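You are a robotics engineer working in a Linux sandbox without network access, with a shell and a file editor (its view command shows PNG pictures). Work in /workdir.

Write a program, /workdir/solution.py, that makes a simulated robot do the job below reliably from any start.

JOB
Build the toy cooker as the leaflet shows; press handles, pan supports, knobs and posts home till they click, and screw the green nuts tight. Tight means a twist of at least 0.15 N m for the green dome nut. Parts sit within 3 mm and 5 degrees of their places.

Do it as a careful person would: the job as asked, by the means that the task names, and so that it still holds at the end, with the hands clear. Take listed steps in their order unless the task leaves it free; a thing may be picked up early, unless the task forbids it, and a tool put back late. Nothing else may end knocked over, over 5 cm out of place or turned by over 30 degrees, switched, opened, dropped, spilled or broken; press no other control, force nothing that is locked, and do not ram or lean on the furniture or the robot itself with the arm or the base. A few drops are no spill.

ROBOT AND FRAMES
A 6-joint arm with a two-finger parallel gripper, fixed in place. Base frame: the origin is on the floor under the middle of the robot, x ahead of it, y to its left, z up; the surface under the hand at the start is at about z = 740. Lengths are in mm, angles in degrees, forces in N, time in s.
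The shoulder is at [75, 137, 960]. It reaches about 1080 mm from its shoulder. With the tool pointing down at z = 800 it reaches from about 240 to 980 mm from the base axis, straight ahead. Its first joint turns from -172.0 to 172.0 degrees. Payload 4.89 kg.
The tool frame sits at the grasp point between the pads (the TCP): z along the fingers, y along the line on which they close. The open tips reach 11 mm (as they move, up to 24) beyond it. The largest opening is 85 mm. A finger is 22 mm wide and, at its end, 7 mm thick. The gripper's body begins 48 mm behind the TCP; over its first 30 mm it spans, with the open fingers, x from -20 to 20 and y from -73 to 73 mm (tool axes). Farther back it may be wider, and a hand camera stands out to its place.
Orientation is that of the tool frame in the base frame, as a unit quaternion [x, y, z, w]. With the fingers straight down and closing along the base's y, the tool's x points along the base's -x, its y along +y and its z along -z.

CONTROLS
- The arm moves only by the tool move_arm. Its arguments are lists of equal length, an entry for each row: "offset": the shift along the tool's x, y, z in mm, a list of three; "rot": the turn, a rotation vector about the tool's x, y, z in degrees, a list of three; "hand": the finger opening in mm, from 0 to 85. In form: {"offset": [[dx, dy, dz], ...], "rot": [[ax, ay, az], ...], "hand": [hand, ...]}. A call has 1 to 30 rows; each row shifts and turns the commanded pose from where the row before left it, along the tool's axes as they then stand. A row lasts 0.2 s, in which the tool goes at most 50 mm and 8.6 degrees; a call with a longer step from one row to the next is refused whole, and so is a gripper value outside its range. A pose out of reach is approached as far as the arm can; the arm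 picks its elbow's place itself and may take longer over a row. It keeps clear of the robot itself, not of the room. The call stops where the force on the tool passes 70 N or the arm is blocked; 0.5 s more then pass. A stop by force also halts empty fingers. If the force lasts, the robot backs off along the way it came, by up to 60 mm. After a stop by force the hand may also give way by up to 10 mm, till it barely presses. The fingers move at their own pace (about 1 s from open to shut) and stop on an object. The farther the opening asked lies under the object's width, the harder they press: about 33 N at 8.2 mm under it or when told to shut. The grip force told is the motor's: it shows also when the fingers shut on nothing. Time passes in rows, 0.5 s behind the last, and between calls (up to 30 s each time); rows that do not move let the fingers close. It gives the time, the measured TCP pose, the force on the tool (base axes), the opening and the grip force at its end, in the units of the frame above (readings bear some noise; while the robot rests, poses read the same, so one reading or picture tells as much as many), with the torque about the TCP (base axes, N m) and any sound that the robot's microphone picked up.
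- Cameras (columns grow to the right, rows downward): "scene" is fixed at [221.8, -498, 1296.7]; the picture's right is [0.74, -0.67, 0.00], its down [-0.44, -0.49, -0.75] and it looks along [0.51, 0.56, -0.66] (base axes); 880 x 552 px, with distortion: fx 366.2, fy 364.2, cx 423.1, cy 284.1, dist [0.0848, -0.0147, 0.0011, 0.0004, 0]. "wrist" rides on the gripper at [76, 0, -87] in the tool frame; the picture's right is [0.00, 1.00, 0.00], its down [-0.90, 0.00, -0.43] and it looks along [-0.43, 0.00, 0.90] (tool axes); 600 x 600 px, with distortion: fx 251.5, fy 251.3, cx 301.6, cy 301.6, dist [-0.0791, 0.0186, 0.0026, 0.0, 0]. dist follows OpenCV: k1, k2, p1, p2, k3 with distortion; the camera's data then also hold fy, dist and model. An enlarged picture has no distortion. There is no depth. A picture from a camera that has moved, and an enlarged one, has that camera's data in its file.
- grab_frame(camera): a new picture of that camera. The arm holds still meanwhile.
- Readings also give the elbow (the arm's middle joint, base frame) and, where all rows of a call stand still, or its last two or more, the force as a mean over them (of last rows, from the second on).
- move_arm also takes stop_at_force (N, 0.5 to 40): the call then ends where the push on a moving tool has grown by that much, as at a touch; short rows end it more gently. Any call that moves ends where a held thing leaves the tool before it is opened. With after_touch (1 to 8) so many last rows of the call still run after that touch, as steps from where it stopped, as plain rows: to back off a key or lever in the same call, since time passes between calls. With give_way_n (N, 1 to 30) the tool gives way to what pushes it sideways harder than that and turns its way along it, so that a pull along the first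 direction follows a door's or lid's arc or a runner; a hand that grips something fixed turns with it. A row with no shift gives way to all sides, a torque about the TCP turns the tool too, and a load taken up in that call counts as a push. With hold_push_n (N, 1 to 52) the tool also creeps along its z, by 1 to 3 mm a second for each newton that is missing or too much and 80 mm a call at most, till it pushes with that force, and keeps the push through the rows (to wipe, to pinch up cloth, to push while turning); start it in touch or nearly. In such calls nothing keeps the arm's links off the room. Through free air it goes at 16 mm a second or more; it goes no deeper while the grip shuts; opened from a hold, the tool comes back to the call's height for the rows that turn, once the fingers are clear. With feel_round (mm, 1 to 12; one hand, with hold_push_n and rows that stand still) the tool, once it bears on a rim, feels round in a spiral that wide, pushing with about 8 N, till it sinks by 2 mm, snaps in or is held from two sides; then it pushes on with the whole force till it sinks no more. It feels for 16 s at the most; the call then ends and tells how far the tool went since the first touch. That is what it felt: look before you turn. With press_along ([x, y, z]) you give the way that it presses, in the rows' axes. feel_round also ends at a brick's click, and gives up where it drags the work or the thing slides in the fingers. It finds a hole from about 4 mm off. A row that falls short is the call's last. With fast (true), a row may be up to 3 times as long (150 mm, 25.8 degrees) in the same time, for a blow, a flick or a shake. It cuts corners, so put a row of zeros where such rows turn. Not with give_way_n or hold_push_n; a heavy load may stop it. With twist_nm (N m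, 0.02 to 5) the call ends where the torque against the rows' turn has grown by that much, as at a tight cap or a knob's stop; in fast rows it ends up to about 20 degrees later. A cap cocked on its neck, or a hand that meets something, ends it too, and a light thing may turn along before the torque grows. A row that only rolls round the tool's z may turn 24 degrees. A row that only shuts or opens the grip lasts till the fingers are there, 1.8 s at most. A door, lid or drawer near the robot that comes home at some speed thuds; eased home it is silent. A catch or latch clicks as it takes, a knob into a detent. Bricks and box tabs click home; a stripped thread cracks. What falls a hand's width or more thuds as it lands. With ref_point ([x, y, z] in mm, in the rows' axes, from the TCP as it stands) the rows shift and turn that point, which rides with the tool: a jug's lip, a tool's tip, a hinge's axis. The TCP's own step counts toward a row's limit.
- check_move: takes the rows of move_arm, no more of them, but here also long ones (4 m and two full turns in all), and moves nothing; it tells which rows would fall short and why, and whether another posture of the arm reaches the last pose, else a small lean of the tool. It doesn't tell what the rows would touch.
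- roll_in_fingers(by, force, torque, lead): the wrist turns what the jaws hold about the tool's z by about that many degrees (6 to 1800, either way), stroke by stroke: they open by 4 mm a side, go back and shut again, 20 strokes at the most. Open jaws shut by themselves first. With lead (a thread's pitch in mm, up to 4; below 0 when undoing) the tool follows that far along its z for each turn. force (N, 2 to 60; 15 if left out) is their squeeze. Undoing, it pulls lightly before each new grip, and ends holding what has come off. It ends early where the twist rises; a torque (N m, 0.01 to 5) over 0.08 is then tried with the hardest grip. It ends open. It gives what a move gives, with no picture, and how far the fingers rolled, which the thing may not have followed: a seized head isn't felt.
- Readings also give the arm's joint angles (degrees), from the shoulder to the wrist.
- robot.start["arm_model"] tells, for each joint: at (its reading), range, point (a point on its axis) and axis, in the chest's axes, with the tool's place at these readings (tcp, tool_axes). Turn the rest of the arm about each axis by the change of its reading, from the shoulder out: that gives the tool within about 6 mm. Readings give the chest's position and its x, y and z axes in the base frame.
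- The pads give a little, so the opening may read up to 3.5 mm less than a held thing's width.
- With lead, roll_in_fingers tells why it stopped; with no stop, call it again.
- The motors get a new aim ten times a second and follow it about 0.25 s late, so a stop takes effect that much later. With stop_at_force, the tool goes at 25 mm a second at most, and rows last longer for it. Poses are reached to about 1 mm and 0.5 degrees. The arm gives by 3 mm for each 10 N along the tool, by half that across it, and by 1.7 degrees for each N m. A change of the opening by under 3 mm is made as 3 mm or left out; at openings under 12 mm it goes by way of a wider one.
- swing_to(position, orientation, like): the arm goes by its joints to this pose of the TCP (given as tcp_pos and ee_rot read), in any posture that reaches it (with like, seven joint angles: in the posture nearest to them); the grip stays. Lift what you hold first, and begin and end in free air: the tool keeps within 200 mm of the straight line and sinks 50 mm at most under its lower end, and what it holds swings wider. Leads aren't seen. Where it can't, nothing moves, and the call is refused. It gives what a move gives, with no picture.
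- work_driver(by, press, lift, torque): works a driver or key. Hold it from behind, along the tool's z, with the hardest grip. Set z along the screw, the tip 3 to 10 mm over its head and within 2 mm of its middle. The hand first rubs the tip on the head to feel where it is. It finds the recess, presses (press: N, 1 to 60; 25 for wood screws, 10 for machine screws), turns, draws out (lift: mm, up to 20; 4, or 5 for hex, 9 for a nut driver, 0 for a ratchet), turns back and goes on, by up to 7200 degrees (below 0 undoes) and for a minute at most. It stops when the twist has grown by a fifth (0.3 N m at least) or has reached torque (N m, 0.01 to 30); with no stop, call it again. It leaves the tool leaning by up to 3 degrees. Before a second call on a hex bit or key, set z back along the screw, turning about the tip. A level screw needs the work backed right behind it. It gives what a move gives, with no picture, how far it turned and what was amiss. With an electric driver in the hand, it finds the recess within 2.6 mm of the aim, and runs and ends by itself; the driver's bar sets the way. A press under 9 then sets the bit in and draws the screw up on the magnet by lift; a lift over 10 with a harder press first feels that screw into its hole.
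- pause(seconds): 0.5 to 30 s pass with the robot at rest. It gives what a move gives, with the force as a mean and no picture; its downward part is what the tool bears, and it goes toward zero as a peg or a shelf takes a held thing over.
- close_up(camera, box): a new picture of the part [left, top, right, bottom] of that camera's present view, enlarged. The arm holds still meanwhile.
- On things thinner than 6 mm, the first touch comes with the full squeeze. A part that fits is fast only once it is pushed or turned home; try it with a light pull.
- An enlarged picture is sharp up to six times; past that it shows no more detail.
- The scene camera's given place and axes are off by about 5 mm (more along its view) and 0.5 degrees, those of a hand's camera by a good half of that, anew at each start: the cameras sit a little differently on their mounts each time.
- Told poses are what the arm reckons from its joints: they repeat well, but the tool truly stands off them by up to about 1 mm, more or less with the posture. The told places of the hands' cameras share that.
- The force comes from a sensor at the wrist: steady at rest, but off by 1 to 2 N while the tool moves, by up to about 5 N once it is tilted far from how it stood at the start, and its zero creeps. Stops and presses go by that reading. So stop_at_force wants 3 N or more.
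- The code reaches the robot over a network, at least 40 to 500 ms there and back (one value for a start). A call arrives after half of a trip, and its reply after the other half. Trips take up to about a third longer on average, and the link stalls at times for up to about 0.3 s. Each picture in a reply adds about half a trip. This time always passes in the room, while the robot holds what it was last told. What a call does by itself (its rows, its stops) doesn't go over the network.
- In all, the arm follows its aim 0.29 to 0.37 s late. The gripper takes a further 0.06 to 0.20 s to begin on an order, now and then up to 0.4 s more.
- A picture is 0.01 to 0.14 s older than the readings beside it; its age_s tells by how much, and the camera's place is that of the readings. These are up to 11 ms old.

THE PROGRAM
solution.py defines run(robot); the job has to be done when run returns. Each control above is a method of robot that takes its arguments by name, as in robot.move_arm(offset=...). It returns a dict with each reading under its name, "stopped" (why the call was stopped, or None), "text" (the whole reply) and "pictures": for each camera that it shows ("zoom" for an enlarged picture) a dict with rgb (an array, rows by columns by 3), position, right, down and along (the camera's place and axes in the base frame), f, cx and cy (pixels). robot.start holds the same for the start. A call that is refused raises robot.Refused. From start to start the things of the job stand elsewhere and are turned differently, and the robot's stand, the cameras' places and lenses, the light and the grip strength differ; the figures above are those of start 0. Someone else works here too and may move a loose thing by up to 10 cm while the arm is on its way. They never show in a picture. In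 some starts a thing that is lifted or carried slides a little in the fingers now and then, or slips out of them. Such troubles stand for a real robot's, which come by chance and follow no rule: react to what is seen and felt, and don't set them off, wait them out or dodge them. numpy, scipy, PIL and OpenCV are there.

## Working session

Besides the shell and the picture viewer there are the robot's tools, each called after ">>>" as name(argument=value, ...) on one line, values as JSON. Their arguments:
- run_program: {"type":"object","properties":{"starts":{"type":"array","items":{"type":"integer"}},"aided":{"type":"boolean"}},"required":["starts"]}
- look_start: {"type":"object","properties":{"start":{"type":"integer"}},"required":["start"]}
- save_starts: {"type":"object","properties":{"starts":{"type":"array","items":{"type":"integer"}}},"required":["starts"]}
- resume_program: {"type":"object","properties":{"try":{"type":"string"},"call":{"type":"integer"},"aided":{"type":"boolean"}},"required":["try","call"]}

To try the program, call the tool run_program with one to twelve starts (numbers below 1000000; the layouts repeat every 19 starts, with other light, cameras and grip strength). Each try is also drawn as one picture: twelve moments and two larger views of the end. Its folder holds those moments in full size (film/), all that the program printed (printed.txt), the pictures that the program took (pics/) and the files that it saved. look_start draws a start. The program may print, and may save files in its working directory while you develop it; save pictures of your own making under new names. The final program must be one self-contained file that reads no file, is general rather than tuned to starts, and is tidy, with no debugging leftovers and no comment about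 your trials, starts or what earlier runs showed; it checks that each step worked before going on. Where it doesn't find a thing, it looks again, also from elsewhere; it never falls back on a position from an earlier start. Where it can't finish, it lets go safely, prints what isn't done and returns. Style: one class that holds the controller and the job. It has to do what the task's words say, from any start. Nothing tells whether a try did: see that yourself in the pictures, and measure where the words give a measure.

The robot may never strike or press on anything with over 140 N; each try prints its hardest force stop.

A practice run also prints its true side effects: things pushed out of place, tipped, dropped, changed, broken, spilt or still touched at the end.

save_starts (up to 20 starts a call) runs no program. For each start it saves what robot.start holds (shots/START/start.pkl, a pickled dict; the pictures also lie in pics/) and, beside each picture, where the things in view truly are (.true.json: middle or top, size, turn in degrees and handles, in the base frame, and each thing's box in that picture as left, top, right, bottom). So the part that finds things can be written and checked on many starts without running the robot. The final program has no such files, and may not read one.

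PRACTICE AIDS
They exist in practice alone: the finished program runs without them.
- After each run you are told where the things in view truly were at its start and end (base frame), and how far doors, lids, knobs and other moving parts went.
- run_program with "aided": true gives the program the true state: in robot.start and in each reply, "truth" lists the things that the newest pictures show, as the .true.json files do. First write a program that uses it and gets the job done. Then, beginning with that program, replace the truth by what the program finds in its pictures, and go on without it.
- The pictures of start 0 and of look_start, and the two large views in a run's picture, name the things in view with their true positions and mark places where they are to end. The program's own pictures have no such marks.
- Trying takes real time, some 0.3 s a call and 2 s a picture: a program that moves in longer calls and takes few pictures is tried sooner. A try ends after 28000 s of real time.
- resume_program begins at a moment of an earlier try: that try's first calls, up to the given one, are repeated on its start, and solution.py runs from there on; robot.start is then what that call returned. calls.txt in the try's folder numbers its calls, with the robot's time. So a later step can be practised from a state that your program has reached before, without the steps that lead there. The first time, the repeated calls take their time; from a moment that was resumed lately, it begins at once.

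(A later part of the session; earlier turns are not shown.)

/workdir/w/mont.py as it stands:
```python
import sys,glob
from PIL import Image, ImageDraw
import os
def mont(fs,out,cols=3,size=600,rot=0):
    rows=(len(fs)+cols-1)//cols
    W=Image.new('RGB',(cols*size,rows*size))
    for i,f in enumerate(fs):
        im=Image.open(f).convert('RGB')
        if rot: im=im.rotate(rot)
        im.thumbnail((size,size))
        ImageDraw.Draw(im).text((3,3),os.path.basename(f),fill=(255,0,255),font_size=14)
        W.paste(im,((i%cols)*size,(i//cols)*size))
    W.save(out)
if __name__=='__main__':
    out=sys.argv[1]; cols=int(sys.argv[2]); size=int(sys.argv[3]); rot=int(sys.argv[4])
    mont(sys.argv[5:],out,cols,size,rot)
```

>>> run_program(starts=[171,172,173,174,175,176,177,178,179,180])

```text
start 171: the program ran to its end; ended at 1403 s after 501 calls; force stops 0; side effects: none; picture: runs/068_start171/film.png
truly, at the start (base frame, mm): toy cooker body middle [676.0, -76.0, 779.0], turned -170.0 degrees; toy sink middle [742.0, 265.0, 756.0], turned -180.0 degrees; toy spout middle [518.0, -406.0, 748.0], turned -18.0 degrees; toy hob ring middle [527.0, 236.0, 745.0], turned -129.0 degrees; toy hob ring middle [874.0, 402.0, 745.0], turned 128.0 degrees; tiled back panel middle [604.0, -284.0, 788.0], turned -8.0 degrees; blue top rail middle [713.0, 104.0, 745.0], turned 8.0 degrees; red tap handle middle [583.0, -537.0, 749.0], turned 152.0 degrees; blue tap handle middle [704.0, 177.0, 749.0], turned 171.0 degrees; toy pan support middle [674.0, -479.0, 746.0], turned -21.0 degrees; toy cooker knob middle [826.0, 325.0, 749.0], turned 18.0 degrees; grooved post middle [597.0, -334.0, 807.0], turned -98.0 degrees; green dome nut middle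 [608.0, -425.0, 752.0], turned -90.0 degrees; toy pan support middle [771.0, -544.0, 746.0], turned -129.0 degrees; toy cooker knob middle [528.0, 320.0, 749.0], turned -115.0 degrees; grooved post middle [508.0, -321.0, 807.0], turned -98.0 degrees
truly, at the end (base frame, mm): toy cooker body middle [676.0, -77.0, 779.0], turned -170.0 degrees; toy sink middle [754.0, -28.0, 798.0], turned -170.0 degrees; toy spout middle [761.0, -71.0, 822.0], turned -170.0 degrees; toy hob ring middle [571.0, -107.0, 805.0], turned -179.0 degrees; toy hob ring middle [645.0, -94.0, 805.0], turned 93.0 degrees; tiled back panel middle [688.0, -154.0, 844.0], turned 10.0 degrees; blue top rail middle [689.0, -153.0, 895.0], turned 10.0 degrees; red tap handle middle [806.0, -79.0, 809.0], turned 176.0 degrees; blue tap handle middle [721.0, -94.0, 809.0], turned -135.0 degrees; toy pan support middle [645.0, -94.0, 817.0], turned -80.0 degrees; toy cooker knob middle [558.0, -35.0, 809.0], turned -32.0 degrees; grooved post middle [819.0, -131.0, 846.0], turned 10.0 degrees; green dome nut middle [819.0, -131.0, 913.0], turned -89.0 degrees; toy pan support middle [571.0, -107.0, 817.0], turned -80.0 degrees; toy cooker knob middle [632.0, -22.0, 809.0], turned -164.0 degrees; grooved post middle [559.0, -177.0, 846.0], turned 10.0 degrees
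Setback at the support: the support is not where it was

start 172: the program ran to its end; ended at 1920 s after 693 calls; force stops 0; side effects: none; picture: runs/068_start172/film.png
truly, at the start (base frame, mm): toy cooker body middle [660.0, 30.0, 779.0], turned 61.0 degrees; toy sink middle [743.0, 262.0, 756.0], turned -175.0 degrees; toy spout middle [767.0, -523.0, 748.0], turned 130.0 degrees; toy hob ring middle [876.0, 168.0, 745.0], turned 151.0 degrees; toy hob ring middle [701.0, 362.0, 745.0], turned 87.0 degrees; tiled back panel middle [748.0, -199.0, 788.0], turned -4.0 degrees; blue top rail middle [812.0, 503.0, 745.0], turned -10.0 degrees; red tap handle middle [553.0, -448.0, 749.0], turned 136.0 degrees; blue tap handle middle [860.0, 405.0, 749.0], turned 99.0 degrees; toy pan support middle [925.0, -340.0, 746.0], turned 49.0 degrees; toy cooker knob middle [933.0, 287.0, 749.0], turned -51.0 degrees; grooved post middle [745.0, -249.0, 807.0], turned -94.0 degrees; green dome nut middle [804.0, -452.0, 752.0], turned -175.0 degrees; toy pan support middle [665.0, -348.0, 746.0], turned 156.0 degrees; toy cooker knob middle [549.0, 374.0, 749.0], turned 73.0 degrees; grooved post middle [655.0, -242.0, 807.0], turned -94.0 degrees
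truly, at the end (base frame, mm): toy cooker body middle [660.0, 31.0, 779.0], turned 61.0 degrees; toy sink middle [648.0, -60.0, 798.0], turned -120.0 degrees; toy spout middle [610.0, -38.0, 822.0], turned 63.0 degrees; toy hob ring middle [703.0, 130.0, 805.0], turned -179.0 degrees; toy hob ring middle [665.0, 65.0, 805.0], turned 73.0 degrees; tiled back panel middle [592.0, 69.0, 844.0], turned 61.0 degrees; blue top rail middle [592.0, 69.0, 895.0], turned 60.0 degrees; red tap handle middle [575.0, -69.0, 809.0], turned -149.0 degrees; blue tap handle middle [618.0, 6.0, 809.0], turned 10.0 degrees; toy pan support middle [703.0, 131.0, 817.0], turned 61.0 degrees; toy cooker knob middle [767.0, 94.0, 809.0], turned -30.0 degrees; grooved post middle [527.0, -46.0, 846.0], turned 61.0 degrees; green dome nut middle [527.0, -46.0, 913.0], turned -175.0 degrees; toy pan support middle [666.0, 65.0, 817.0], turned 150.0 degrees; toy cooker knob middle [730.0, 29.0, 809.0], turned 28.0 degrees; grooved post middle [657.0, 184.0, 846.0], turned 61.0 degrees
Setback at the knob: the knob slipped out of the fingers
Setback at the knob: the knob slipped out of the fingers
Setback at the knob: the knob did not go into its seat

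start 173: the program ran to its end; ended at 1664 s after 649 calls; force stops 0; side effects: none; picture: runs/068_start173/film.png
truly, at the start (base frame, mm): toy cooker body middle [592.0, 20.0, 779.0], turned -90.0 degrees; toy sink middle [606.0, 429.0, 756.0], turned 60.0 degrees; toy spout middle [529.0, -426.0, 748.0], turned 118.0 degrees; toy hob ring middle [423.0, -26.0, 745.0], turned -149.0 degrees; toy hob ring middle [660.0, 540.0, 745.0], turned 134.0 degrees; tiled back panel middle [565.0, -210.0, 788.0], turned 0.0 degrees; blue top rail middle [552.0, 231.0, 745.0], turned -8.0 degrees; red tap handle middle [656.0, -390.0, 749.0], turned -125.0 degrees; blue tap handle middle [639.0, 315.0, 749.0], turned 92.0 degrees; toy pan support middle [764.0, -289.0, 746.0], turned 115.0 degrees; toy cooker knob middle [427.0, 62.0, 749.0], turned 32.0 degrees; grooved post middle [565.0, -260.0, 807.0], turned -90.0 degrees; green dome nut middle [765.0, -457.0, 752.0], turned -161.0 degrees; toy pan support middle [397.0, -128.0, 746.0], turned -111.0 degrees; toy cooker knob middle [505.0, 335.0, 749.0], turned 168.0 degrees; grooved post middle [475.0, -260.0, 807.0], turned -90.0 degrees
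truly, at the end (base frame, mm): toy cooker body middle [592.0, 20.0, 779.0], turned -90.0 degrees; toy sink middle [557.0, 105.0, 798.0], turned -90.0 degrees; toy spout middle [601.0, 105.0, 822.0], turned -90.0 degrees; toy hob ring middle [604.0, -88.0, 805.0], turned 179.0 degrees; toy hob ring middle [604.0, -13.0, 805.0], turned 41.0 degrees; tiled back panel middle [671.0, 21.0, 844.0], turned -90.0 degrees; blue top rail middle [670.0, 21.0, 895.0], turned -90.0 degrees; red tap handle middle [617.0, 148.0, 809.0], turned -32.0 degrees; blue tap handle middle [617.0, 62.0, 809.0], turned 31.0 degrees; toy pan support middle [604.0, -88.0, 817.0], turned 91.0 degrees; toy cooker knob middle [530.0, -13.0, 809.0], turned 32.0 degrees; grooved post middle [670.0, 152.0, 846.0], turned 90.0 degrees; toy pan support middle [604.0, -13.0, 817.0], turned -90.0 degrees; toy cooker knob middle [530.0, -88.0, 809.0], turned 108.0 degrees; grooved post middle [670.0, -112.0, 846.0], turned -90.0 degrees; green dome nut middle [670.0, 152.0, 913.0], turned -117.0 degrees
Setback at the ring: the ring is not where it was
Setback at the ring: the ring slipped out of the fingers
Setback at the nut: the nut slipped out of the fingers
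Setback at the nut: no way to get at the nut
Setback at the nut: no way to get at the nut
Setback at the nut: no way to get at the nut
Setback at the nut: no way to get at the nut
Setback at the nut: no way to get at the nut
Setback at the nut: no way to get at the nut
Setback at the nut: no way to get at the nut
Setback at the nut: no way to get at the nut
Not done: nut

start 174: the program ran to its end; ended at 1413 s after 526 calls; force stops 0; side effects: none; picture: runs/068_start174/film.png
truly, at the start (base frame, mm): toy cooker body middle [722.0, -45.0, 779.0], turned -87.0 degrees; toy sink middle [882.0, 4.0, 756.0], turned -112.0 degrees; toy spout middle [551.0, -92.0, 748.0], turned 62.0 degrees; toy hob ring middle [767.0, 359.0, 745.0], turned -82.0 degrees; toy hob ring middle [923.0, 283.0, 745.0], turned -160.0 degrees; tiled back panel middle [731.0, -248.0, 788.0], turned 4.0 degrees; blue top rail middle [687.0, 160.0, 745.0], turned 7.0 degrees; red tap handle middle [531.0, -318.0, 749.0], turned 127.0 degrees; blue tap handle middle [675.0, 383.0, 749.0], turned 147.0 degrees; toy pan support middle [765.0, -497.0, 746.0], turned 162.0 degrees; toy cooker knob middle [657.0, 267.0, 749.0], turned 101.0 degrees; grooved post middle [734.0, -298.0, 807.0], turned -86.0 degrees; green dome nut middle [748.0, -389.0, 752.0], turned -58.0 degrees; toy pan support middle [564.0, -437.0, 746.0], turned 32.0 degrees; toy cooker knob middle [876.0, 178.0, 749.0], turned 151.0 degrees; grooved post middle [645.0, -304.0, 807.0], turned -86.0 degrees
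truly, at the end (base frame, mm): toy cooker body middle [722.0, -45.0, 779.0], turned -87.0 degrees; toy sink middle [683.0, 38.0, 798.0], turned -87.0 degrees; toy spout middle [728.0, 40.0, 822.0], turned -88.0 degrees; toy hob ring middle [738.0, -152.0, 805.0], turned -141.0 degrees; toy hob ring middle [736.0, -78.0, 805.0], turned 173.0 degrees; tiled back panel middle [801.0, -42.0, 844.0], turned -87.0 degrees; blue top rail middle [799.0, -41.0, 895.0], turned -87.0 degrees; red tap handle middle [741.0, 84.0, 809.0], turned -140.0 degrees; blue tap handle middle [745.0, -2.0, 809.0], turned 89.0 degrees; toy pan support middle [739.0, -153.0, 817.0], turned -178.0 degrees; toy cooker knob middle [661.0, -81.0, 809.0], turned 57.0 degrees; grooved post middle [794.0, 90.0, 846.0], turned -87.0 degrees; green dome nut middle [806.0, -174.0, 913.0], turned -58.0 degrees; toy pan support middle [735.0, -78.0, 817.0], turned 2.0 degrees; toy cooker knob middle [665.0, -156.0, 809.0], turned 124.0 degrees; grooved post middle [806.0, -174.0, 846.0], turned -87.0 degrees
Setback at the sink: the sink is not where it was

start 175: the program ran to its end; ended at 2006 s after 665 calls; force stops 0; side effects: none; picture: runs/068_start175/film.png
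truly, at the start (base frame, mm): toy cooker body middle [707.0, 15.0, 779.0], turned -90.0 degrees; toy sink middle [755.0, 356.0, 756.0], turned 57.0 degrees; toy spout middle [872.0, -26.0, 748.0], turned -44.0 degrees; toy hob ring middle [660.0, 342.0, 745.0], turned -95.0 degrees; toy hob ring middle [916.0, 298.0, 745.0], turned -43.0 degrees; tiled back panel middle [742.0, -244.0, 788.0], turned -13.0 degrees; blue top rail middle [737.0, 205.0, 745.0], turned 1.0 degrees; red tap handle middle [524.0, -370.0, 749.0], turned -148.0 degrees; blue tap handle middle [754.0, 488.0, 749.0], turned -165.0 degrees; toy pan support middle [539.0, -276.0, 746.0], turned 174.0 degrees; toy cooker knob middle [558.0, 2.0, 749.0], turned 165.0 degrees; grooved post middle [731.0, -293.0, 807.0], turned -103.0 degrees; green dome nut middle [860.0, -105.0, 752.0], turned -116.0 degrees; toy pan support middle [622.0, -424.0, 746.0], turned 19.0 degrees; toy cooker knob middle [584.0, 371.0, 749.0], turned -129.0 degrees; grooved post middle [643.0, -273.0, 807.0], turned -103.0 degrees
truly, at the end (base frame, mm): toy cooker body middle [707.0, 15.0, 779.0], turned -90.0 degrees; toy sink middle [672.0, 100.0, 798.0], turned -90.0 degrees; toy spout middle [717.0, 100.0, 822.0], turned -90.0 degrees; toy hob ring middle [719.0, -18.0, 805.0], turned -125.0 degrees; toy hob ring middle [718.0, -93.0, 805.0], turned -105.0 degrees; tiled back panel middle [784.0, 15.0, 844.0], turned -90.0 degrees; blue top rail middle [785.0, 14.0, 895.0], turned -91.0 degrees; red tap handle middle [733.0, 143.0, 809.0], turned -60.0 degrees; blue tap handle middle [732.0, 57.0, 809.0], turned 119.0 degrees; toy pan support middle [718.0, -93.0, 817.0], turned -180.0 degrees; toy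 cooker knob middle [645.0, -18.0, 809.0], turned 150.0 degrees; grooved post middle [786.0, 146.0, 846.0], turned 89.0 degrees; toy pan support middle [719.0, -18.0, 817.0], turned 0.0 degrees; toy cooker knob middle [644.0, -93.0, 809.0], turned -175.0 degrees; grooved post middle [784.0, -118.0, 846.0], turned -90.0 degrees; green dome nut middle [784.0, -118.0, 913.0], turned -80.0 degrees
Setback at the sink: the sink slipped out of the fingers
Setback at the spout: the spout slipped out of the fingers
Setback at the ring: the ring did not come between the fingers as meant

start 176: the program ran to its end; ended at 1410 s after 524 calls; force stops 0; side effects: none; picture: runs/068_start176/film.png
truly, at the start (base frame, mm): toy cooker body middle [666.0, -25.0, 779.0], turned 18.0 degrees; toy sink middle [775.0, 316.0, 756.0], turned -39.0 degrees; toy spout middle [604.0, -467.0, 748.0], turned -61.0 degrees; toy hob ring middle [664.0, 331.0, 745.0], turned 121.0 degrees; toy hob ring middle [671.0, 457.0, 745.0], turned -169.0 degrees; tiled back panel middle [652.0, -232.0, 788.0], turned 4.0 degrees; blue top rail middle [634.0, 205.0, 745.0], turned -1.0 degrees; red tap handle middle [715.0, -378.0, 749.0], turned 18.0 degrees; blue tap handle middle [568.0, 331.0, 749.0], turned -158.0 degrees; toy pan support middle [755.0, -519.0, 746.0], turned 142.0 degrees; toy cooker knob middle [866.0, 451.0, 749.0], turned 22.0 degrees; grooved post middle [656.0, -281.0, 807.0], turned -86.0 degrees; green dome nut middle [694.0, -442.0, 752.0], turned 22.0 degrees; toy pan support middle [579.0, -362.0, 746.0], turned -2.0 degrees; toy cooker knob middle [531.0, 143.0, 749.0], turned 91.0 degrees; grooved post middle [566.0, -288.0, 807.0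], turned -86.0 degrees
truly, at the end (base frame, mm): toy cooker body middle [666.0, -25.0, 779.0], turned 18.0 degrees; toy sink middle [597.0, -84.0, 798.0], turned 18.0 degrees; toy spout middle [582.0, -41.0, 822.0], turned 17.0 degrees; toy hob ring middle [693.0, -3.0, 805.0], turned 92.0 degrees; toy hob ring middle [765.0, 19.0, 805.0], turned 164.0 degrees; tiled back panel middle [642.0, 50.0, 844.0], turned 18.0 degrees; blue top rail middle [642.0, 48.0, 895.0], turned 18.0 degrees; red tap handle middle [537.0, -40.0, 809.0], turned 6.0 degrees; blue tap handle middle [619.0, -14.0, 809.0], turned 76.0 degrees; toy pan support middle [765.0, 20.0, 817.0], turned -162.0 degrees; toy cooker knob middle [788.0, -51.0, 809.0], turned -14.0 degrees; grooved post middle [517.0, 9.0, 846.0], turned 18.0 degrees; green dome nut middle [768.0, 90.0, 913.0], turned 57.0 degrees; toy pan support middle [694.0, -3.0, 817.0], turned 18.0 degrees; toy cooker knob middle [717.0, -74.0, 809.0], turned -12.0 degrees; grooved post middle [768.0, 90.0, 846.0], turned 18.0 degrees
Setback at the ring: the ring slipped out of the fingers

start 177: the program ran to its end; ended at 1347 s after 492 calls; force stops 0; side effects: none; picture: runs/068_start177/film.png
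truly, at the start (base frame, mm): toy cooker body middle [598.0, 53.0, 779.0], turned -91.0 degrees; toy sink middle [698.0, 341.0, 756.0], turned 176.0 degrees; toy spout middle [775.0, 26.0, 748.0], turned -51.0 degrees; toy hob ring middle [596.0, 361.0, 745.0], turned 110.0 degrees; toy hob ring middle [647.0, 481.0, 745.0], turned -64.0 degrees; tiled back panel middle [635.0, -159.0, 788.0], turned 0.0 degrees; blue top rail middle [581.0, 271.0, 745.0], turned 1.0 degrees; red tap handle middle [488.0, -306.0, 749.0], turned 94.0 degrees; blue tap handle middle [584.0, 561.0, 749.0], turned -148.0 degrees; toy pan support middle [754.0, -412.0, 746.0], turned 94.0 degrees; toy cooker knob middle [441.0, 351.0, 749.0], turned -95.0 degrees; grooved post middle [635.0, -209.0, 807.0], turned -90.0 degrees; green dome nut middle [531.0, -413.0, 752.0], turned -123.0 degrees; toy pan support middle [584.0, -318.0, 746.0], turned -154.0 degrees; toy cooker knob middle [494.0, 498.0, 749.0], turned 70.0 degrees; grooved post middle [545.0, -209.0, 807.0], turned -90.0 degrees
truly, at the end (base frame, mm): toy cooker body middle [598.0, 53.0, 779.0], turned -91.0 degrees; toy sink middle [564.0, 139.0, 798.0], turned -91.0 degrees; toy spout middle [609.0, 138.0, 822.0], turned -90.0 degrees; toy hob ring middle [608.0, -55.0, 805.0], turned 34.0 degrees; toy hob ring middle [609.0, 20.0, 805.0], turned -110.0 degrees; tiled back panel middle [675.0, 52.0, 844.0], turned -91.0 degrees; blue top rail middle [675.0, 53.0, 895.0], turned -91.0 degrees; red tap handle middle [625.0, 181.0, 809.0], turned -178.0 degrees; blue tap handle middle [623.0, 95.0, 809.0], turned 137.0 degrees; toy pan support middle [608.0, -55.0, 817.0], turned 89.0 degrees; toy cooker knob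 middle [535.0, 21.0, 809.0], turned -142.0 degrees; grooved post middle [678.0, 184.0, 846.0], turned 89.0 degrees; green dome nut middle [674.0, -80.0, 913.0], turned -93.0 degrees; toy pan support middle [609.0, 20.0, 817.0], turned 179.0 degrees; toy cooker knob middle [534.0, -54.0, 809.0], turned 24.0 degrees; grooved post middle [674.0, -80.0, 846.0], turned -91.0 degrees

start 178: the program ran to its end; ended at 1316 s after 504 calls; force stops 0; side effects: none; picture: runs/068_start178/film.png
truly, at the start (base frame, mm): toy cooker body middle [607.0, -154.0, 779.0], turned 106.0 degrees; toy sink middle [642.0, 299.0, 756.0], turned 14.0 degrees; toy spout middle [856.0, -391.0, 748.0], turned -65.0 degrees; toy hob ring middle [442.0, 134.0, 745.0], turned 26.0 degrees; toy hob ring middle [523.0, 242.0, 745.0], turned -105.0 degrees; tiled back panel middle [515.0, -369.0, 788.0], turned -3.0 degrees; blue top rail middle [550.0, 60.0, 745.0], turned 1.0 degrees; red tap handle middle [409.0, -622.0, 749.0], turned 24.0 degrees; blue tap handle middle [691.0, 148.0, 749.0], turned -77.0 degrees; toy pan support middle [713.0, -477.0, 746.0], turned -61.0 degrees; toy cooker knob middle [415.0, -32.0, 749.0], turned 88.0 degrees; grooved post middle [513.0, -419.0, 807.0], turned -93.0 degrees; green dome nut middle [523.0, -499.0, 752.0], turned -45.0 degrees; toy pan support middle [706.0, -586.0, 746.0], turned 53.0 degrees; toy cooker knob middle [601.0, 168.0, 749.0], turned 102.0 degrees; grooved post middle [423.0, -414.0, 807.0], turned -93.0 degrees
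truly, at the end (base frame, mm): toy cooker body middle [607.0, -154.0, 779.0], turned 106.0 degrees; toy sink middle [663.0, -227.0, 798.0], turned -74.0 degrees; toy spout middle [620.0, -238.0, 822.0], turned 106.0 degrees; toy hob ring middle [586.0, -125.0, 805.0], turned -64.0 degrees; toy hob ring middle [566.0, -53.0, 805.0], turned -169.0 degrees; tiled back panel middle [531.0, -174.0, 844.0], turned -74.0 degrees; blue top rail middle [532.0, -175.0, 895.0], turned -74.0 degrees; red tap handle middle [617.0, -284.0, 809.0], turned -17.0 degrees; blue tap handle middle [594.0, -201.0, 809.0], turned -106.0 degrees; toy pan support middle [586.0, -125.0, 817.0], turned -74.0 degrees; toy cooker knob middle [657.0, -105.0, 809.0], turned 87.0 degrees; grooved post middle [567.0, -302.0, 846.0], turned -74.0 degrees; green dome nut middle [496.0, -48.0, 913.0], turned -44.0 degrees; toy pan support middle [566.0, -53.0, 817.0], turned 106.0 degrees; toy cooker knob middle [637.0, -33.0, 809.0], turned 89.0 degrees; grooved post middle [496.0, -48.0, 846.0], turned -75.0 degrees

start 179: the program ran to its end; ended at 1537 s after 571 calls; force stops 0; side effects: none; picture: runs/068_start179/film.png
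truly, at the start (base frame, mm): toy cooker body middle [774.0, -155.0, 779.0], turned -8.0 degrees; toy sink middle [886.0, 412.0, 756.0], turned -88.0 degrees; toy spout middle [930.0, -457.0, 748.0], turned -13.0 degrees; toy hob ring middle [865.0, 231.0, 745.0], turned 45.0 degrees; toy hob ring middle [672.0, 405.0, 745.0], turned 96.0 degrees; tiled back panel middle [776.0, -314.0, 788.0], turned 1.0 degrees; blue top rail middle [725.0, 112.0, 745.0], turned -8.0 degrees; red tap handle middle [591.0, -376.0, 749.0], turned 110.0 degrees; blue tap handle middle [1049.0, 295.0, 749.0], turned -105.0 degrees; toy pan support middle [673.0, -614.0, 746.0], turned -174.0 degrees; toy cooker knob middle [666.0, 12.0, 749.0], turned -153.0 degrees; grooved post middle [777.0, -364.0, 807.0], turned -89.0 degrees; green dome nut middle [910.0, -577.0, 752.0], turned -82.0 degrees; toy pan support middle [778.0, -523.0, 746.0], turned -3.0 degrees; toy cooker knob middle [701.0, 233.0, 749.0], turned -8.0 degrees; grooved post middle [687.0, -365.0, 807.0], turned -89.0 degrees
truly, at the end (base frame, mm): toy cooker body middle [774.0, -155.0, 779.0], turned -8.0 degrees; toy sink middle [685.0, -177.0, 798.0], turned 173.0 degrees; toy spout middle [691.0, -133.0, 822.0], turned -9.0 degrees; toy hob ring middle [882.0, -158.0, 805.0], turned 22.0 degrees; toy hob ring middle [808.0, -147.0, 805.0], turned 43.0 degrees; tiled back panel middle [785.0, -78.0, 844.0], turned -8.0 degrees; blue top rail middle [784.0, -77.0, 895.0], turned -8.0 degrees; red tap handle middle [651.0, -112.0, 809.0], turned 86.0 degrees; blue tap handle middle [736.0, -124.0, 809.0], turned -82.0 degrees; toy pan support middle [883.0, -158.0, 817.0], turned 172.0 degrees; toy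 cooker knob middle [798.0, -221.0, 809.0], turned -130.0 degrees; grooved post middle [654.0, -59.0, 846.0], turned -8.0 degrees; green dome nut middle [654.0, -59.0, 913.0], turned -81.0 degrees; toy pan support middle [808.0, -147.0, 817.0], turned -8.0 degrees; toy cooker knob middle [872.0, -231.0, 809.0], turned -78.0 degrees; grooved post middle [916.0, -96.0, 846.0], turned -8.0 degrees
Setback at the sink: the sink did not come between the fingers as meant

start 180: the program ran to its end; ended at 1426 s after 510 calls; force stops 0; side effects: none; picture: runs/068_start180/film.png
truly, at the start (base frame, mm): toy cooker body middle [765.0, 50.0, 779.0], turned -90.0 degrees; toy sink middle [803.0, 317.0, 756.0], turned 39.0 degrees; toy spout middle [590.0, -206.0, 748.0], turned -114.0 degrees; toy hob ring middle [636.0, 454.0, 745.0], turned 179.0 degrees; toy hob ring middle [929.0, 170.0, 745.0], turned 73.0 degrees; tiled back panel middle [775.0, -151.0, 788.0], turned 6.0 degrees; blue top rail middle [596.0, 154.0, 745.0], turned 101.0 degrees; red tap handle middle [710.0, -305.0, 749.0], turned 178.0 degrees; blue tap handle middle [719.0, 254.0, 749.0], turned -9.0 degrees; toy pan support middle [788.0, -378.0, 746.0], turned 176.0 degrees; toy cooker knob middle [886.0, 443.0, 749.0], turned 169.0 degrees; grooved post middle [779.0, -201.0, 807.0], turned -84.0 degrees; green dome nut middle [662.0, -282.0, 752.0], turned -47.0 degrees; toy pan support middle [950.0, -333.0, 746.0], turned -155.0 degrees; toy cooker knob middle [710.0, 405.0, 749.0], turned -80.0 degrees; grooved post middle [690.0, -210.0, 807.0], turned -84.0 degrees
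truly, at the end (base frame, mm): toy cooker body middle [765.0, 50.0, 779.0], turned -90.0 degrees; toy sink middle [731.0, 136.0, 798.0], turned 90.0 degrees; toy spout middle [775.0, 136.0, 822.0], turned -91.0 degrees; toy hob ring middle [777.0, -58.0, 805.0], turned 89.0 degrees; toy hob ring middle [778.0, 17.0, 805.0], turned 58.0 degrees; tiled back panel middle [843.0, 51.0, 844.0], turned -90.0 degrees; blue top rail middle [843.0, 51.0, 895.0], turned 90.0 degrees; red tap handle middle [790.0, 178.0, 809.0], turned -107.0 degrees; blue tap handle middle [790.0, 92.0, 809.0], turned 35.0 degrees; toy pan support middle [777.0, -58.0, 817.0], turned -180.0 degrees; toy cooker knob middle [703.0, -58.0, 809.0], turned 140.0 degrees; grooved post middle [843.0, 182.0, 846.0], turned 90.0 degrees; green dome nut middle [843.0, 182.0, 913.0], turned -13.0 degrees; toy pan support middle [777.0, 17.0, 817.0], turned 180.0 degrees; toy cooker knob middle [703.0, 17.0, 809.0], turned -111.0 degrees; grooved post middle [843.0, -82.0, 846.0], turned -90.0 degrees
```

```bash
cd /workdir; python3 w/chk.py <<'E'
171 676 -77 -170|754 -28 798 -170|761 -71 822 -170|571 -107 805|645 -94 805|688 -154 844 10|689 -153 895 10|806 -79 809|721 -94 809|645 -94 817 -80|558 -35 809|819 -131 846 10|819 -131 913|571 -107 817 -80|632 -22 809|559 -177 846 10
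172 660 31 61|648 -60 798 -120|610 -38 822 63|703 130 805|665 65 805|592 69 844 61|592 69 895 60|575 -69 809|618 6 809|703 131 817 61|767 94 809|527 -46 846 61|527 -46 913|666 65 817 150|730 29 809|657 184 846 61
174 722 -45 -87|683 38 798 -87|728 40 822 -88|738 -152 805|736 -78 805|801 -42 844 -87|799 -41 895 -87|741 84 809|745 -2 809|739 -153 817 -178|661 -81 809|794 90 846 -87|806 -174 913|735 -78 817 2|665 -156 809|806 -174 846 -87
175 707 15 -90|672 100 798 -90|717 100 822 -90|719 -18 805|718 -93 805|784 15 844 -90|785 14 895 -91|733 143 809|732 57 809|718 -93 817 -180|645 -18 809|786 146 846 89|784 -118 913|719 -18 817 0|644 -93 809|784 -118 846 -90
176 666 -25 18|597 -84 798 18|582 -41 822 17|693 -3 805|765 19 805|642 50 844 18|642 48 895 18|537 -40 809|619 -14 809|765 20 817 -162|788 -51 809|517 9 846 18|768 90 913|694 -3 817 18|717 -74 809|768 90 846 18
177 598 53 -91|564 139 798 -91|609 138 822 -90|608 -55 805|609 20 805|675 52 844 -91|675 53 895 -91|625 181 809|623 95 809|608 -55 817 89|535 21 809|678 184 846 89|674 -80 913|609 20 817 179|534 -54 809|674 -80 846 -91
178 607 -154 106|663 -227 798 -74|620 -238 822 106|586 -125 805|566 -53 805|531 -174 844 -74|532 -175 895 -74|617 -284 809|594 -201 809|586 -125 817 -74|657 -105 809|567 -302 846 -74|496 -48 913|566 -53 817 106|637 -33 809|496 -48 846 -75
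179 774 -155 -8|685 -177 798 173|691 -133 822 -9|882 -158 805|808 -147 805|785 -78 844 -8|784 -77 895 -8|651 -112 809|736 -124 809|883 -158 817 172|798 -221 809|654 -59 846 -8|654 -59 913|808 -147 817 -8|872 -231 809|916 -96 846 -8
180 765 50 -90|731 136 798 90|775 136 822 -91|777 -58 805|778 17 805|843 51 844 -90|843 51 895 90|790 178 809|790 92 809|777 -58 817 -180|703 -58 809|843 182 846 90|843 182 913|777 17 817 180|703 17 809|843 -82 846 -90
E
for s in $(seq 171 180); do echo -n "$s rolls $(grep -c roll_in_fingers runs/068_start$s/calls.txt) notdone $(grep -c 'Not done' runs/068_start$s/printed.txt); "; done; echo
python3 - <<'E'
from PIL import Image, ImageDraw
import glob, numpy as np, cv2
W=Image.new('RGB',(4*400,3*300))
for i,s in enumerate(range(171,181)):
    im=Image.open(glob.glob(f'runs/068_start{s}/film/11_*')[0]).convert('RGB')
    h=cv2.cvtColor(np.array(im),cv2.COLOR_RGB2HSV)
    m=((h[...,0]>100)&(h[...,0]<118)&(h[...,1]>150)&(h[...,2]>70)).astype(np.uint8); m[:130]=0
    n,l,st,c=cv2.connectedComponentsWithStats(m)
    k=1+np.argmax(st[1:,4]); x,y=c[k]
    im=im.crop((int(x-100),int(y-65),int(x+100),int(y+85))).resize((400,300),Image.LANCZOS)
    ImageDraw.Draw(im).text((3,3),str(s),fill=(255,0,255),font_size=16)
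    W.paste(im,((i%4)*400,(i//4)*300))
f=Image.open('runs/068_start173/film.png').convert('RGB')
W.paste(f.crop((760,600,1160,1000)).resize((300,300)),(800,600))
W.paste(Image.open(sorted(glob.glob('runs/068_start173/pics/*zoom.png'))[-1]).convert('RGB').resize((300,300)),(1200,600))
W.save('w/a.png')
E
cmp solution.py runs/068_start171/solution.py && echo same; sed -n '/def screw/,/def [a-z_]*(self.*):$/p' solution.py | tail -16; grep -n "#" solution.py | head
```

```text
171 worst mm (1.6, 'panel') worst deg (np.float64(0.0), 'support') seats 15
172 worst mm (1.7, 'ring') worst deg (np.float64(2.0), 'spout') seats 15
174 worst mm (1.7, 'ring') worst deg (np.float64(1.0), 'support') seats 15
175 worst mm (1.4, 'post') worst deg (np.float64(1.0), 'rail') seats 15
176 worst mm (1.2, 'sink') worst deg (np.float64(1.0), 'spout') seats 15
177 worst mm (1.7, 'rail') worst deg (np.float64(1.0), 'spout') seats 15
178 worst mm (1.8, 'panel') worst deg (np.float64(1.0), 'post') seats 15
179 worst mm (1.1, 'rail') worst deg (np.float64(1.0), 'spout') seats 15
180 worst mm (1.4, 'sink') worst deg (np.float64(1.0), 'spout') seats 15
171 rolls 6 notdone 0; 172 rolls 6 notdone 0; 173 rolls 3 notdone 1; 174 rolls 6 notdone 0; 175 rolls 6 notdone 0; 176 rolls 6 notdone 0; 177 rolls 6 notdone 0; 178 rolls 6 notdone 0; 179 rolls 6 notdone 0; 180 rolls 6 notdone 0; 
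same
        T = pose(*nut.pose[:3, 3], yaw_of(self.aim) + 180) @ hold.pose
        for _ in range(6):
            self.lower(T)
            self.trim(T, within=0.7)
            self.call("roll_in_fingers", by=1800, force=20, torque=0.25, lead=1.0)
            self.aim = self.tool()
            if self.now["stopped"]:
                break
        tight = "torque asked" in (self.now["stopped"] or "")
        self.leave(nut)
        if not (tight and (home or self.sits(nut))):
            self.give_up(nut, "is not screwed home")

    # -------------------------------------------------------------------------------------- job

    def fetch(self, name, seat):
22:# ----------------------------------------------------------------------------------------- poses
74:FAR = 90.0  # Distances beyond this do not matter.
78:# ---------------------------------------------------------------------------------------- shapes
170:# ------------------------------------------------------------------------------- grips and parts
314:# The leaflet's steps: each part and its seat, from the middle of the body's top (x to the
315:# cooker's right, y to its back).
330:NUT_OFFSET = 1.2  # A held nut lies this much farther along the tool's x than its outline tells.
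332:# What a thing fills beyond the shape by which it is seen.
348:# Colours are taken against the table's, as log red/green, log blue/green and log brightness.
349:# For each paint: which pixels bear it, and the changes of colour on entering it at an edge.Traceback (most recent call last):
  File "<stdin>", line 9, in <module>
    return _wrapfunc(a, 'argmax', axis=axis, out=out, **kwds)
    return bound(*args, **kwds)
ValueError: attempt to get argmax of an empty sequence
```

View /workdir/w/a.png

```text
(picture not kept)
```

```bash
cd /workdir; python3 - <<'E'
from PIL import Image, ImageDraw
import glob
W=Image.new('RGB',(4*480,3*360))
for i,s in enumerate(range(171,181)):
    im=Image.open(glob.glob(f'runs/068_start{s}/film/11_*')[0]).convert('RGB').crop((120,100,520,400)).resize((480,360),Image.LANCZOS)
    ImageDraw.Draw(im).text((3,3),str(s),fill=(255,0,255),font_size=16)
    W.paste(im,((i%4)*480,(i//4)*360))
f=Image.open('runs/068_start173/film.png').convert('RGB')
W.paste(f.crop((760,600,1160,1000)).resize((360,360)),(960,720))
W.paste(Image.open(sorted(glob.glob('runs/068_start173/pics/*zoom.png'))[-1]).convert('RGB').resize((360,360)),(1440,720))
W.save('w/end068.png')
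E
```

```text
(no output)
```

View /workdir/w/end068.png

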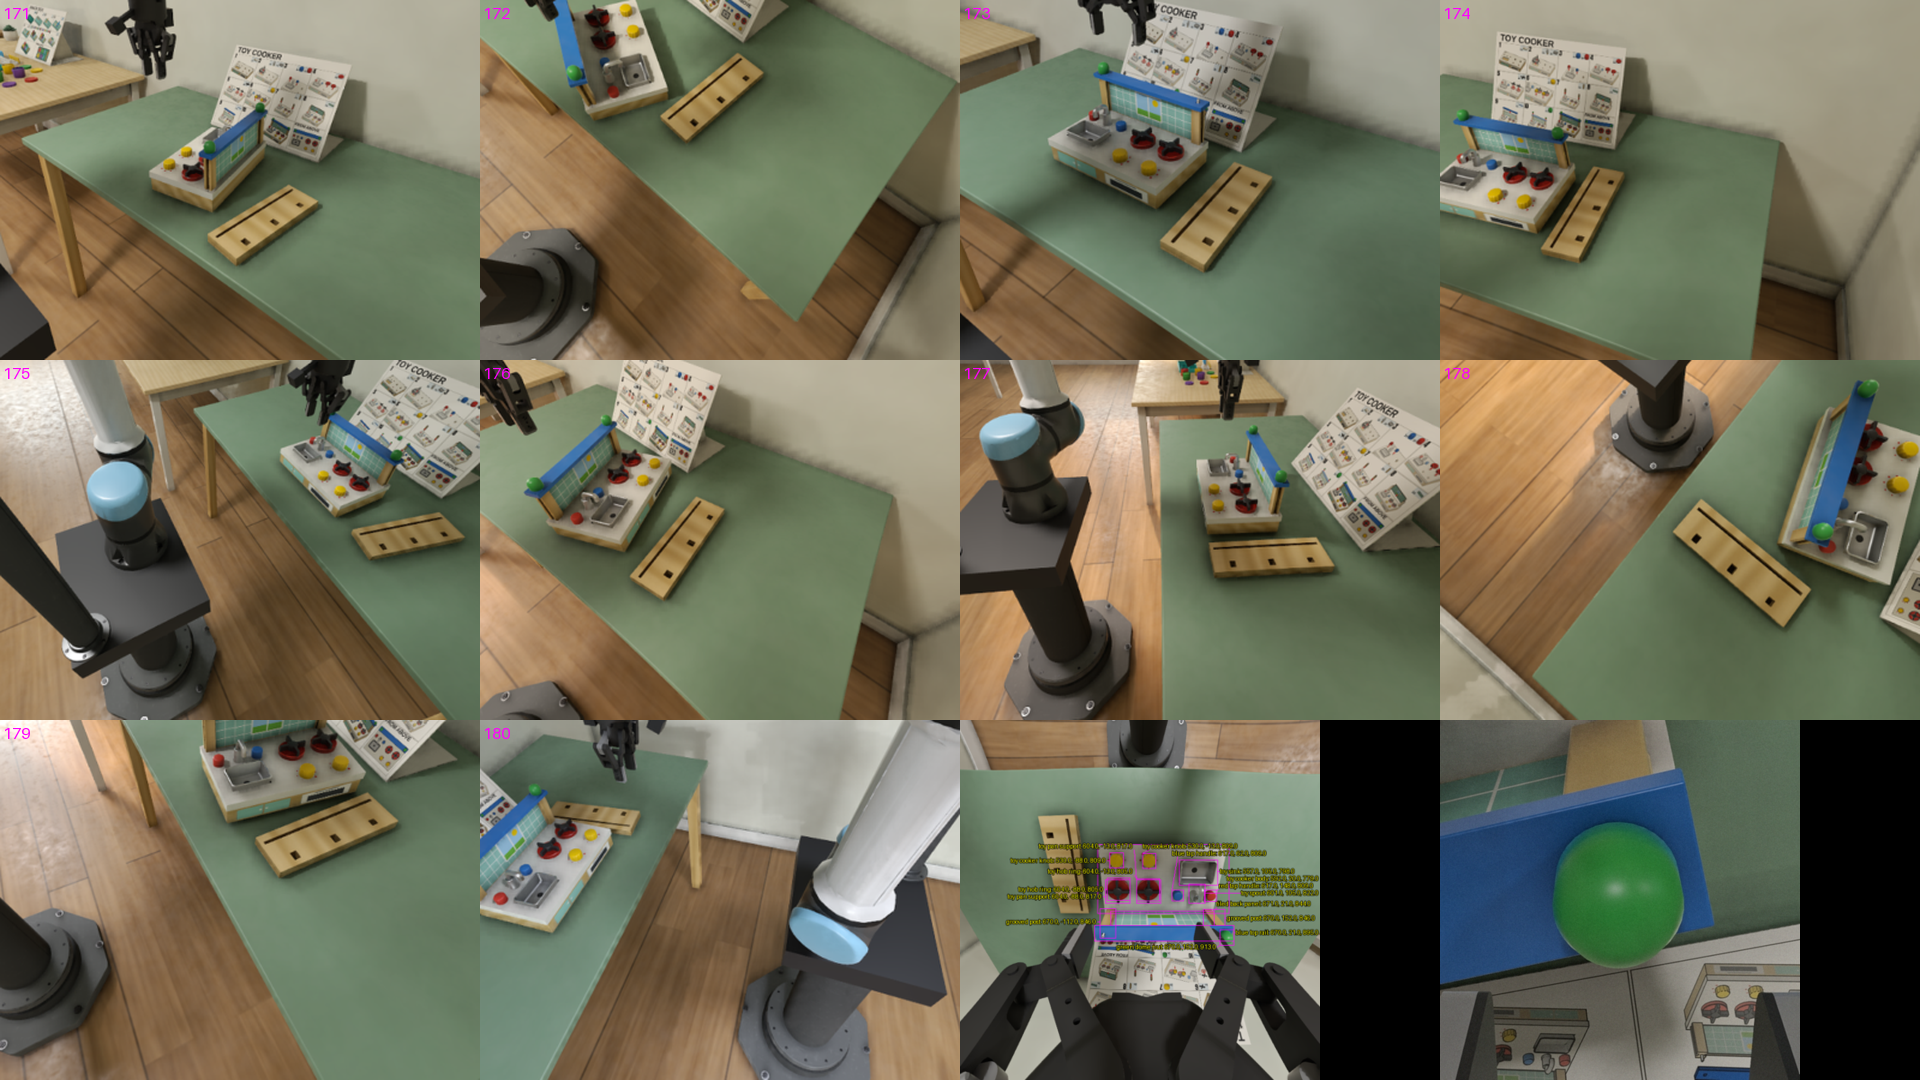

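```bash
cd /workdir; python3 - <<'E'
from PIL import Image, ImageDraw
import glob
W=Image.new('RGB',(4*450,3*340))
boxes={172:(100,20,330,194),175:(320,90,500,226),179:(220,0,450,174),180:(40,110,270,284)}
for i,(s,b) in enumerate(boxes.items()):
    im=Image.open(glob.glob(f'runs/068_start{s}/film/11_*')[0]).convert('RGB').crop(b).resize((450,340),Image.LANCZOS)
    ImageDraw.Draw(im).text((3,3),str(s),fill=(255,0,255),font_size=16); W.paste(im,(i*450,0))
fs=sorted(glob.glob('runs/068_start173/pics/*wrist.png'))[-7:]
for i,f in enumerate(fs):
    im=Image.open(f).convert('RGB').crop((0,0,600,453)).resize((450,340))
    ImageDraw.Draw(im).text((3,3),'173 '+f[-13:],fill=(255,0,255),font_size=16); W.paste(im,((i%4)*450,340+(i//4)*340))
W.paste(Image.open('runs/068_start175/film.png').convert('RGB').crop((760,600,1160,902)).resize((450,340)),(1350,680))
W.save('w/end068b.png')
E
```

```text
(no output)
```

View /workdir/w/end068b.png

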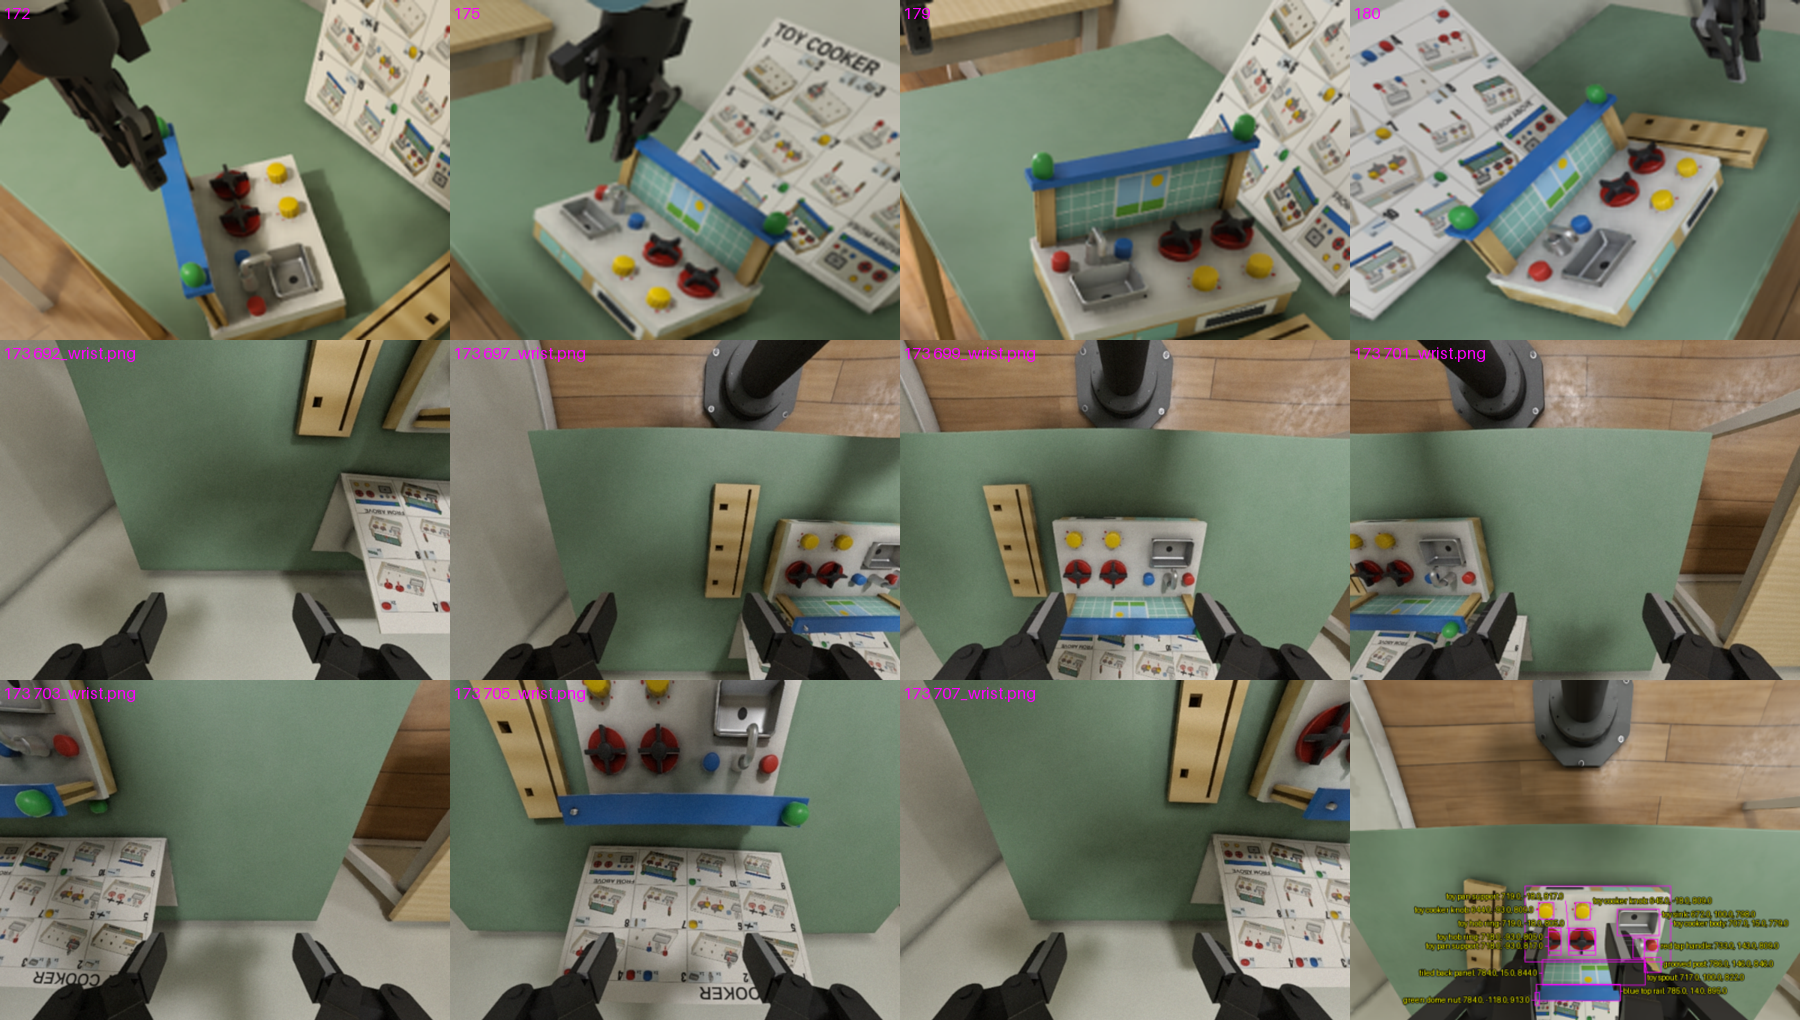

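```bash
cd /workdir; python3 w/mont.py w/end175.png 4 400 0 runs/068_start175/film/10_*.png $(ls runs/068_start175/pics/*.png | tail -11); grep -c "slipped" runs/068_start*/printed.txt | tr '\n' ' '; cmp solution.py w/final_068.py && echo final
```

```text
runs/068_start171/printed.txt:0 runs/068_start172/printed.txt:2 runs/068_start173/printed.txt:2 runs/068_start174/printed.txt:0 runs/068_start175/printed.txt:2 runs/068_start176/printed.txt:1 runs/068_start177/printed.txt:0 runs/068_start178/printed.txt:0 runs/068_start179/printed.txt:0 runs/068_start180/printed.txt:0 final
```

View /workdir/w/end175.png

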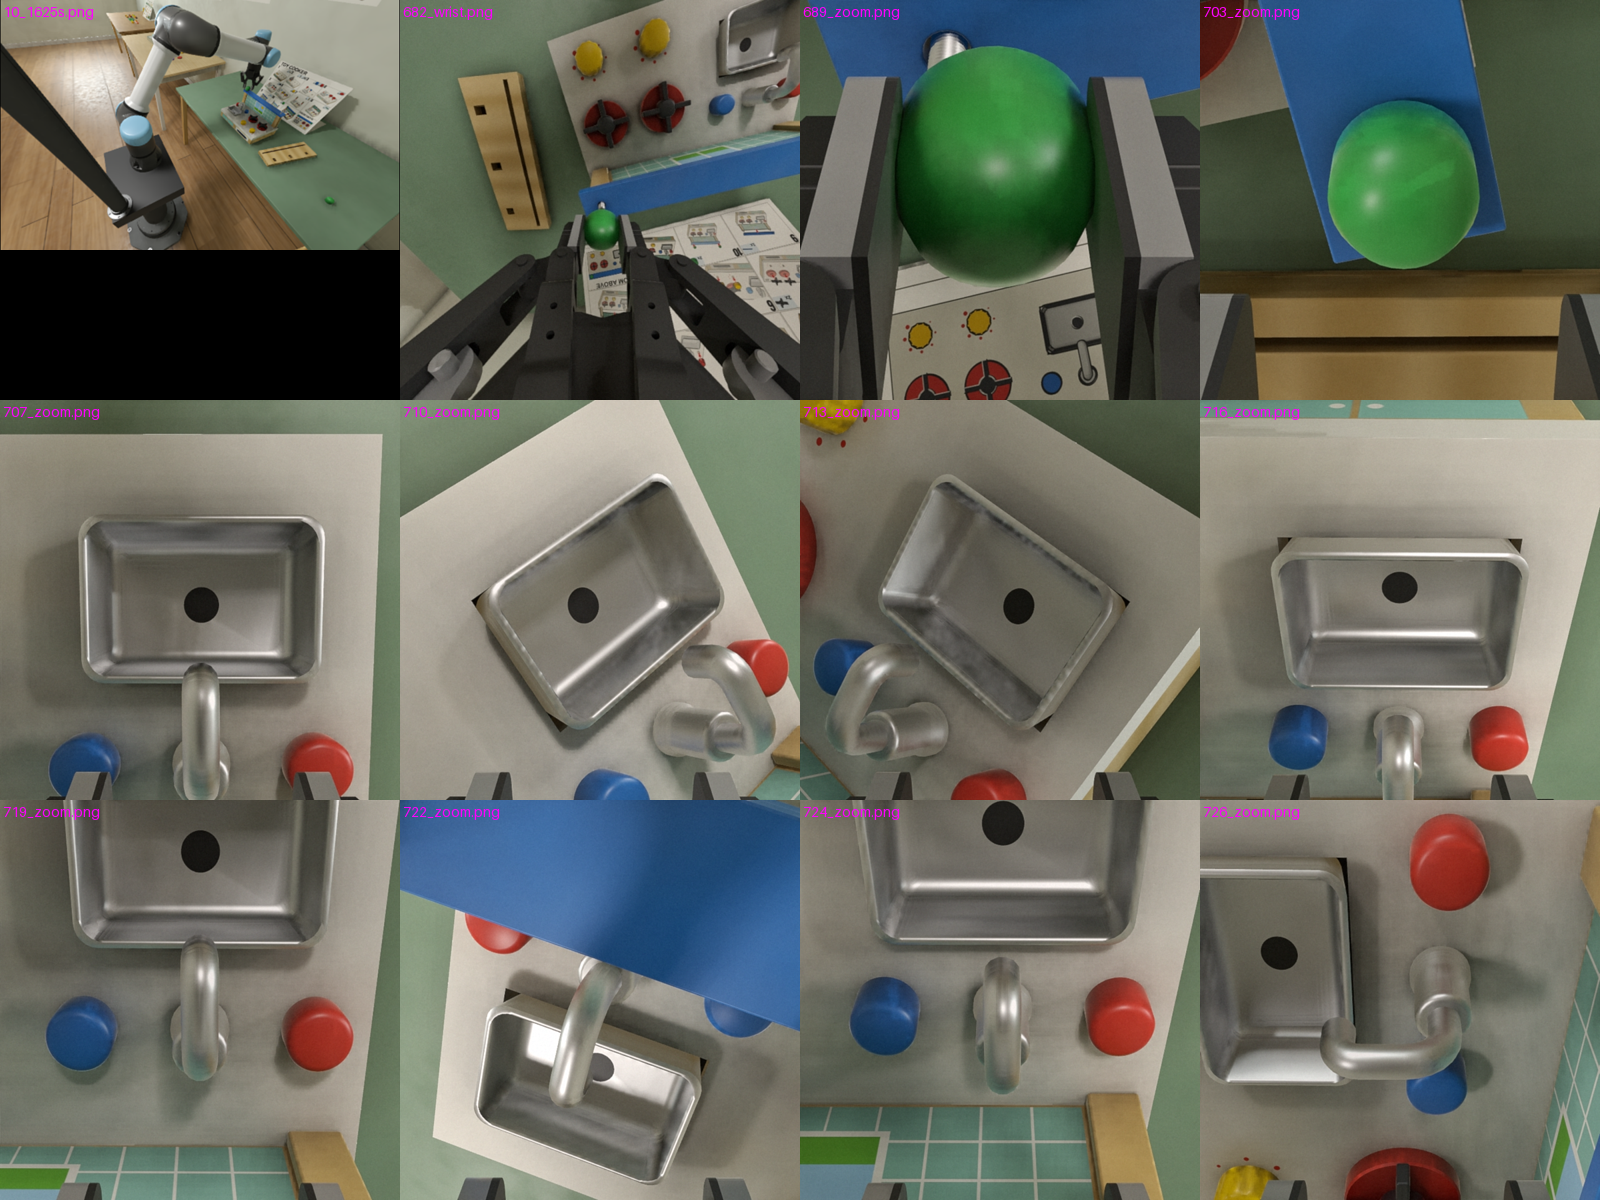

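```bash
cd /workdir; python3 w/mont.py w/end175.png 4 350 0 $(ls runs/068_start175/pics/*.png | tail -18 | head -8)
```

```text
(no output)
```

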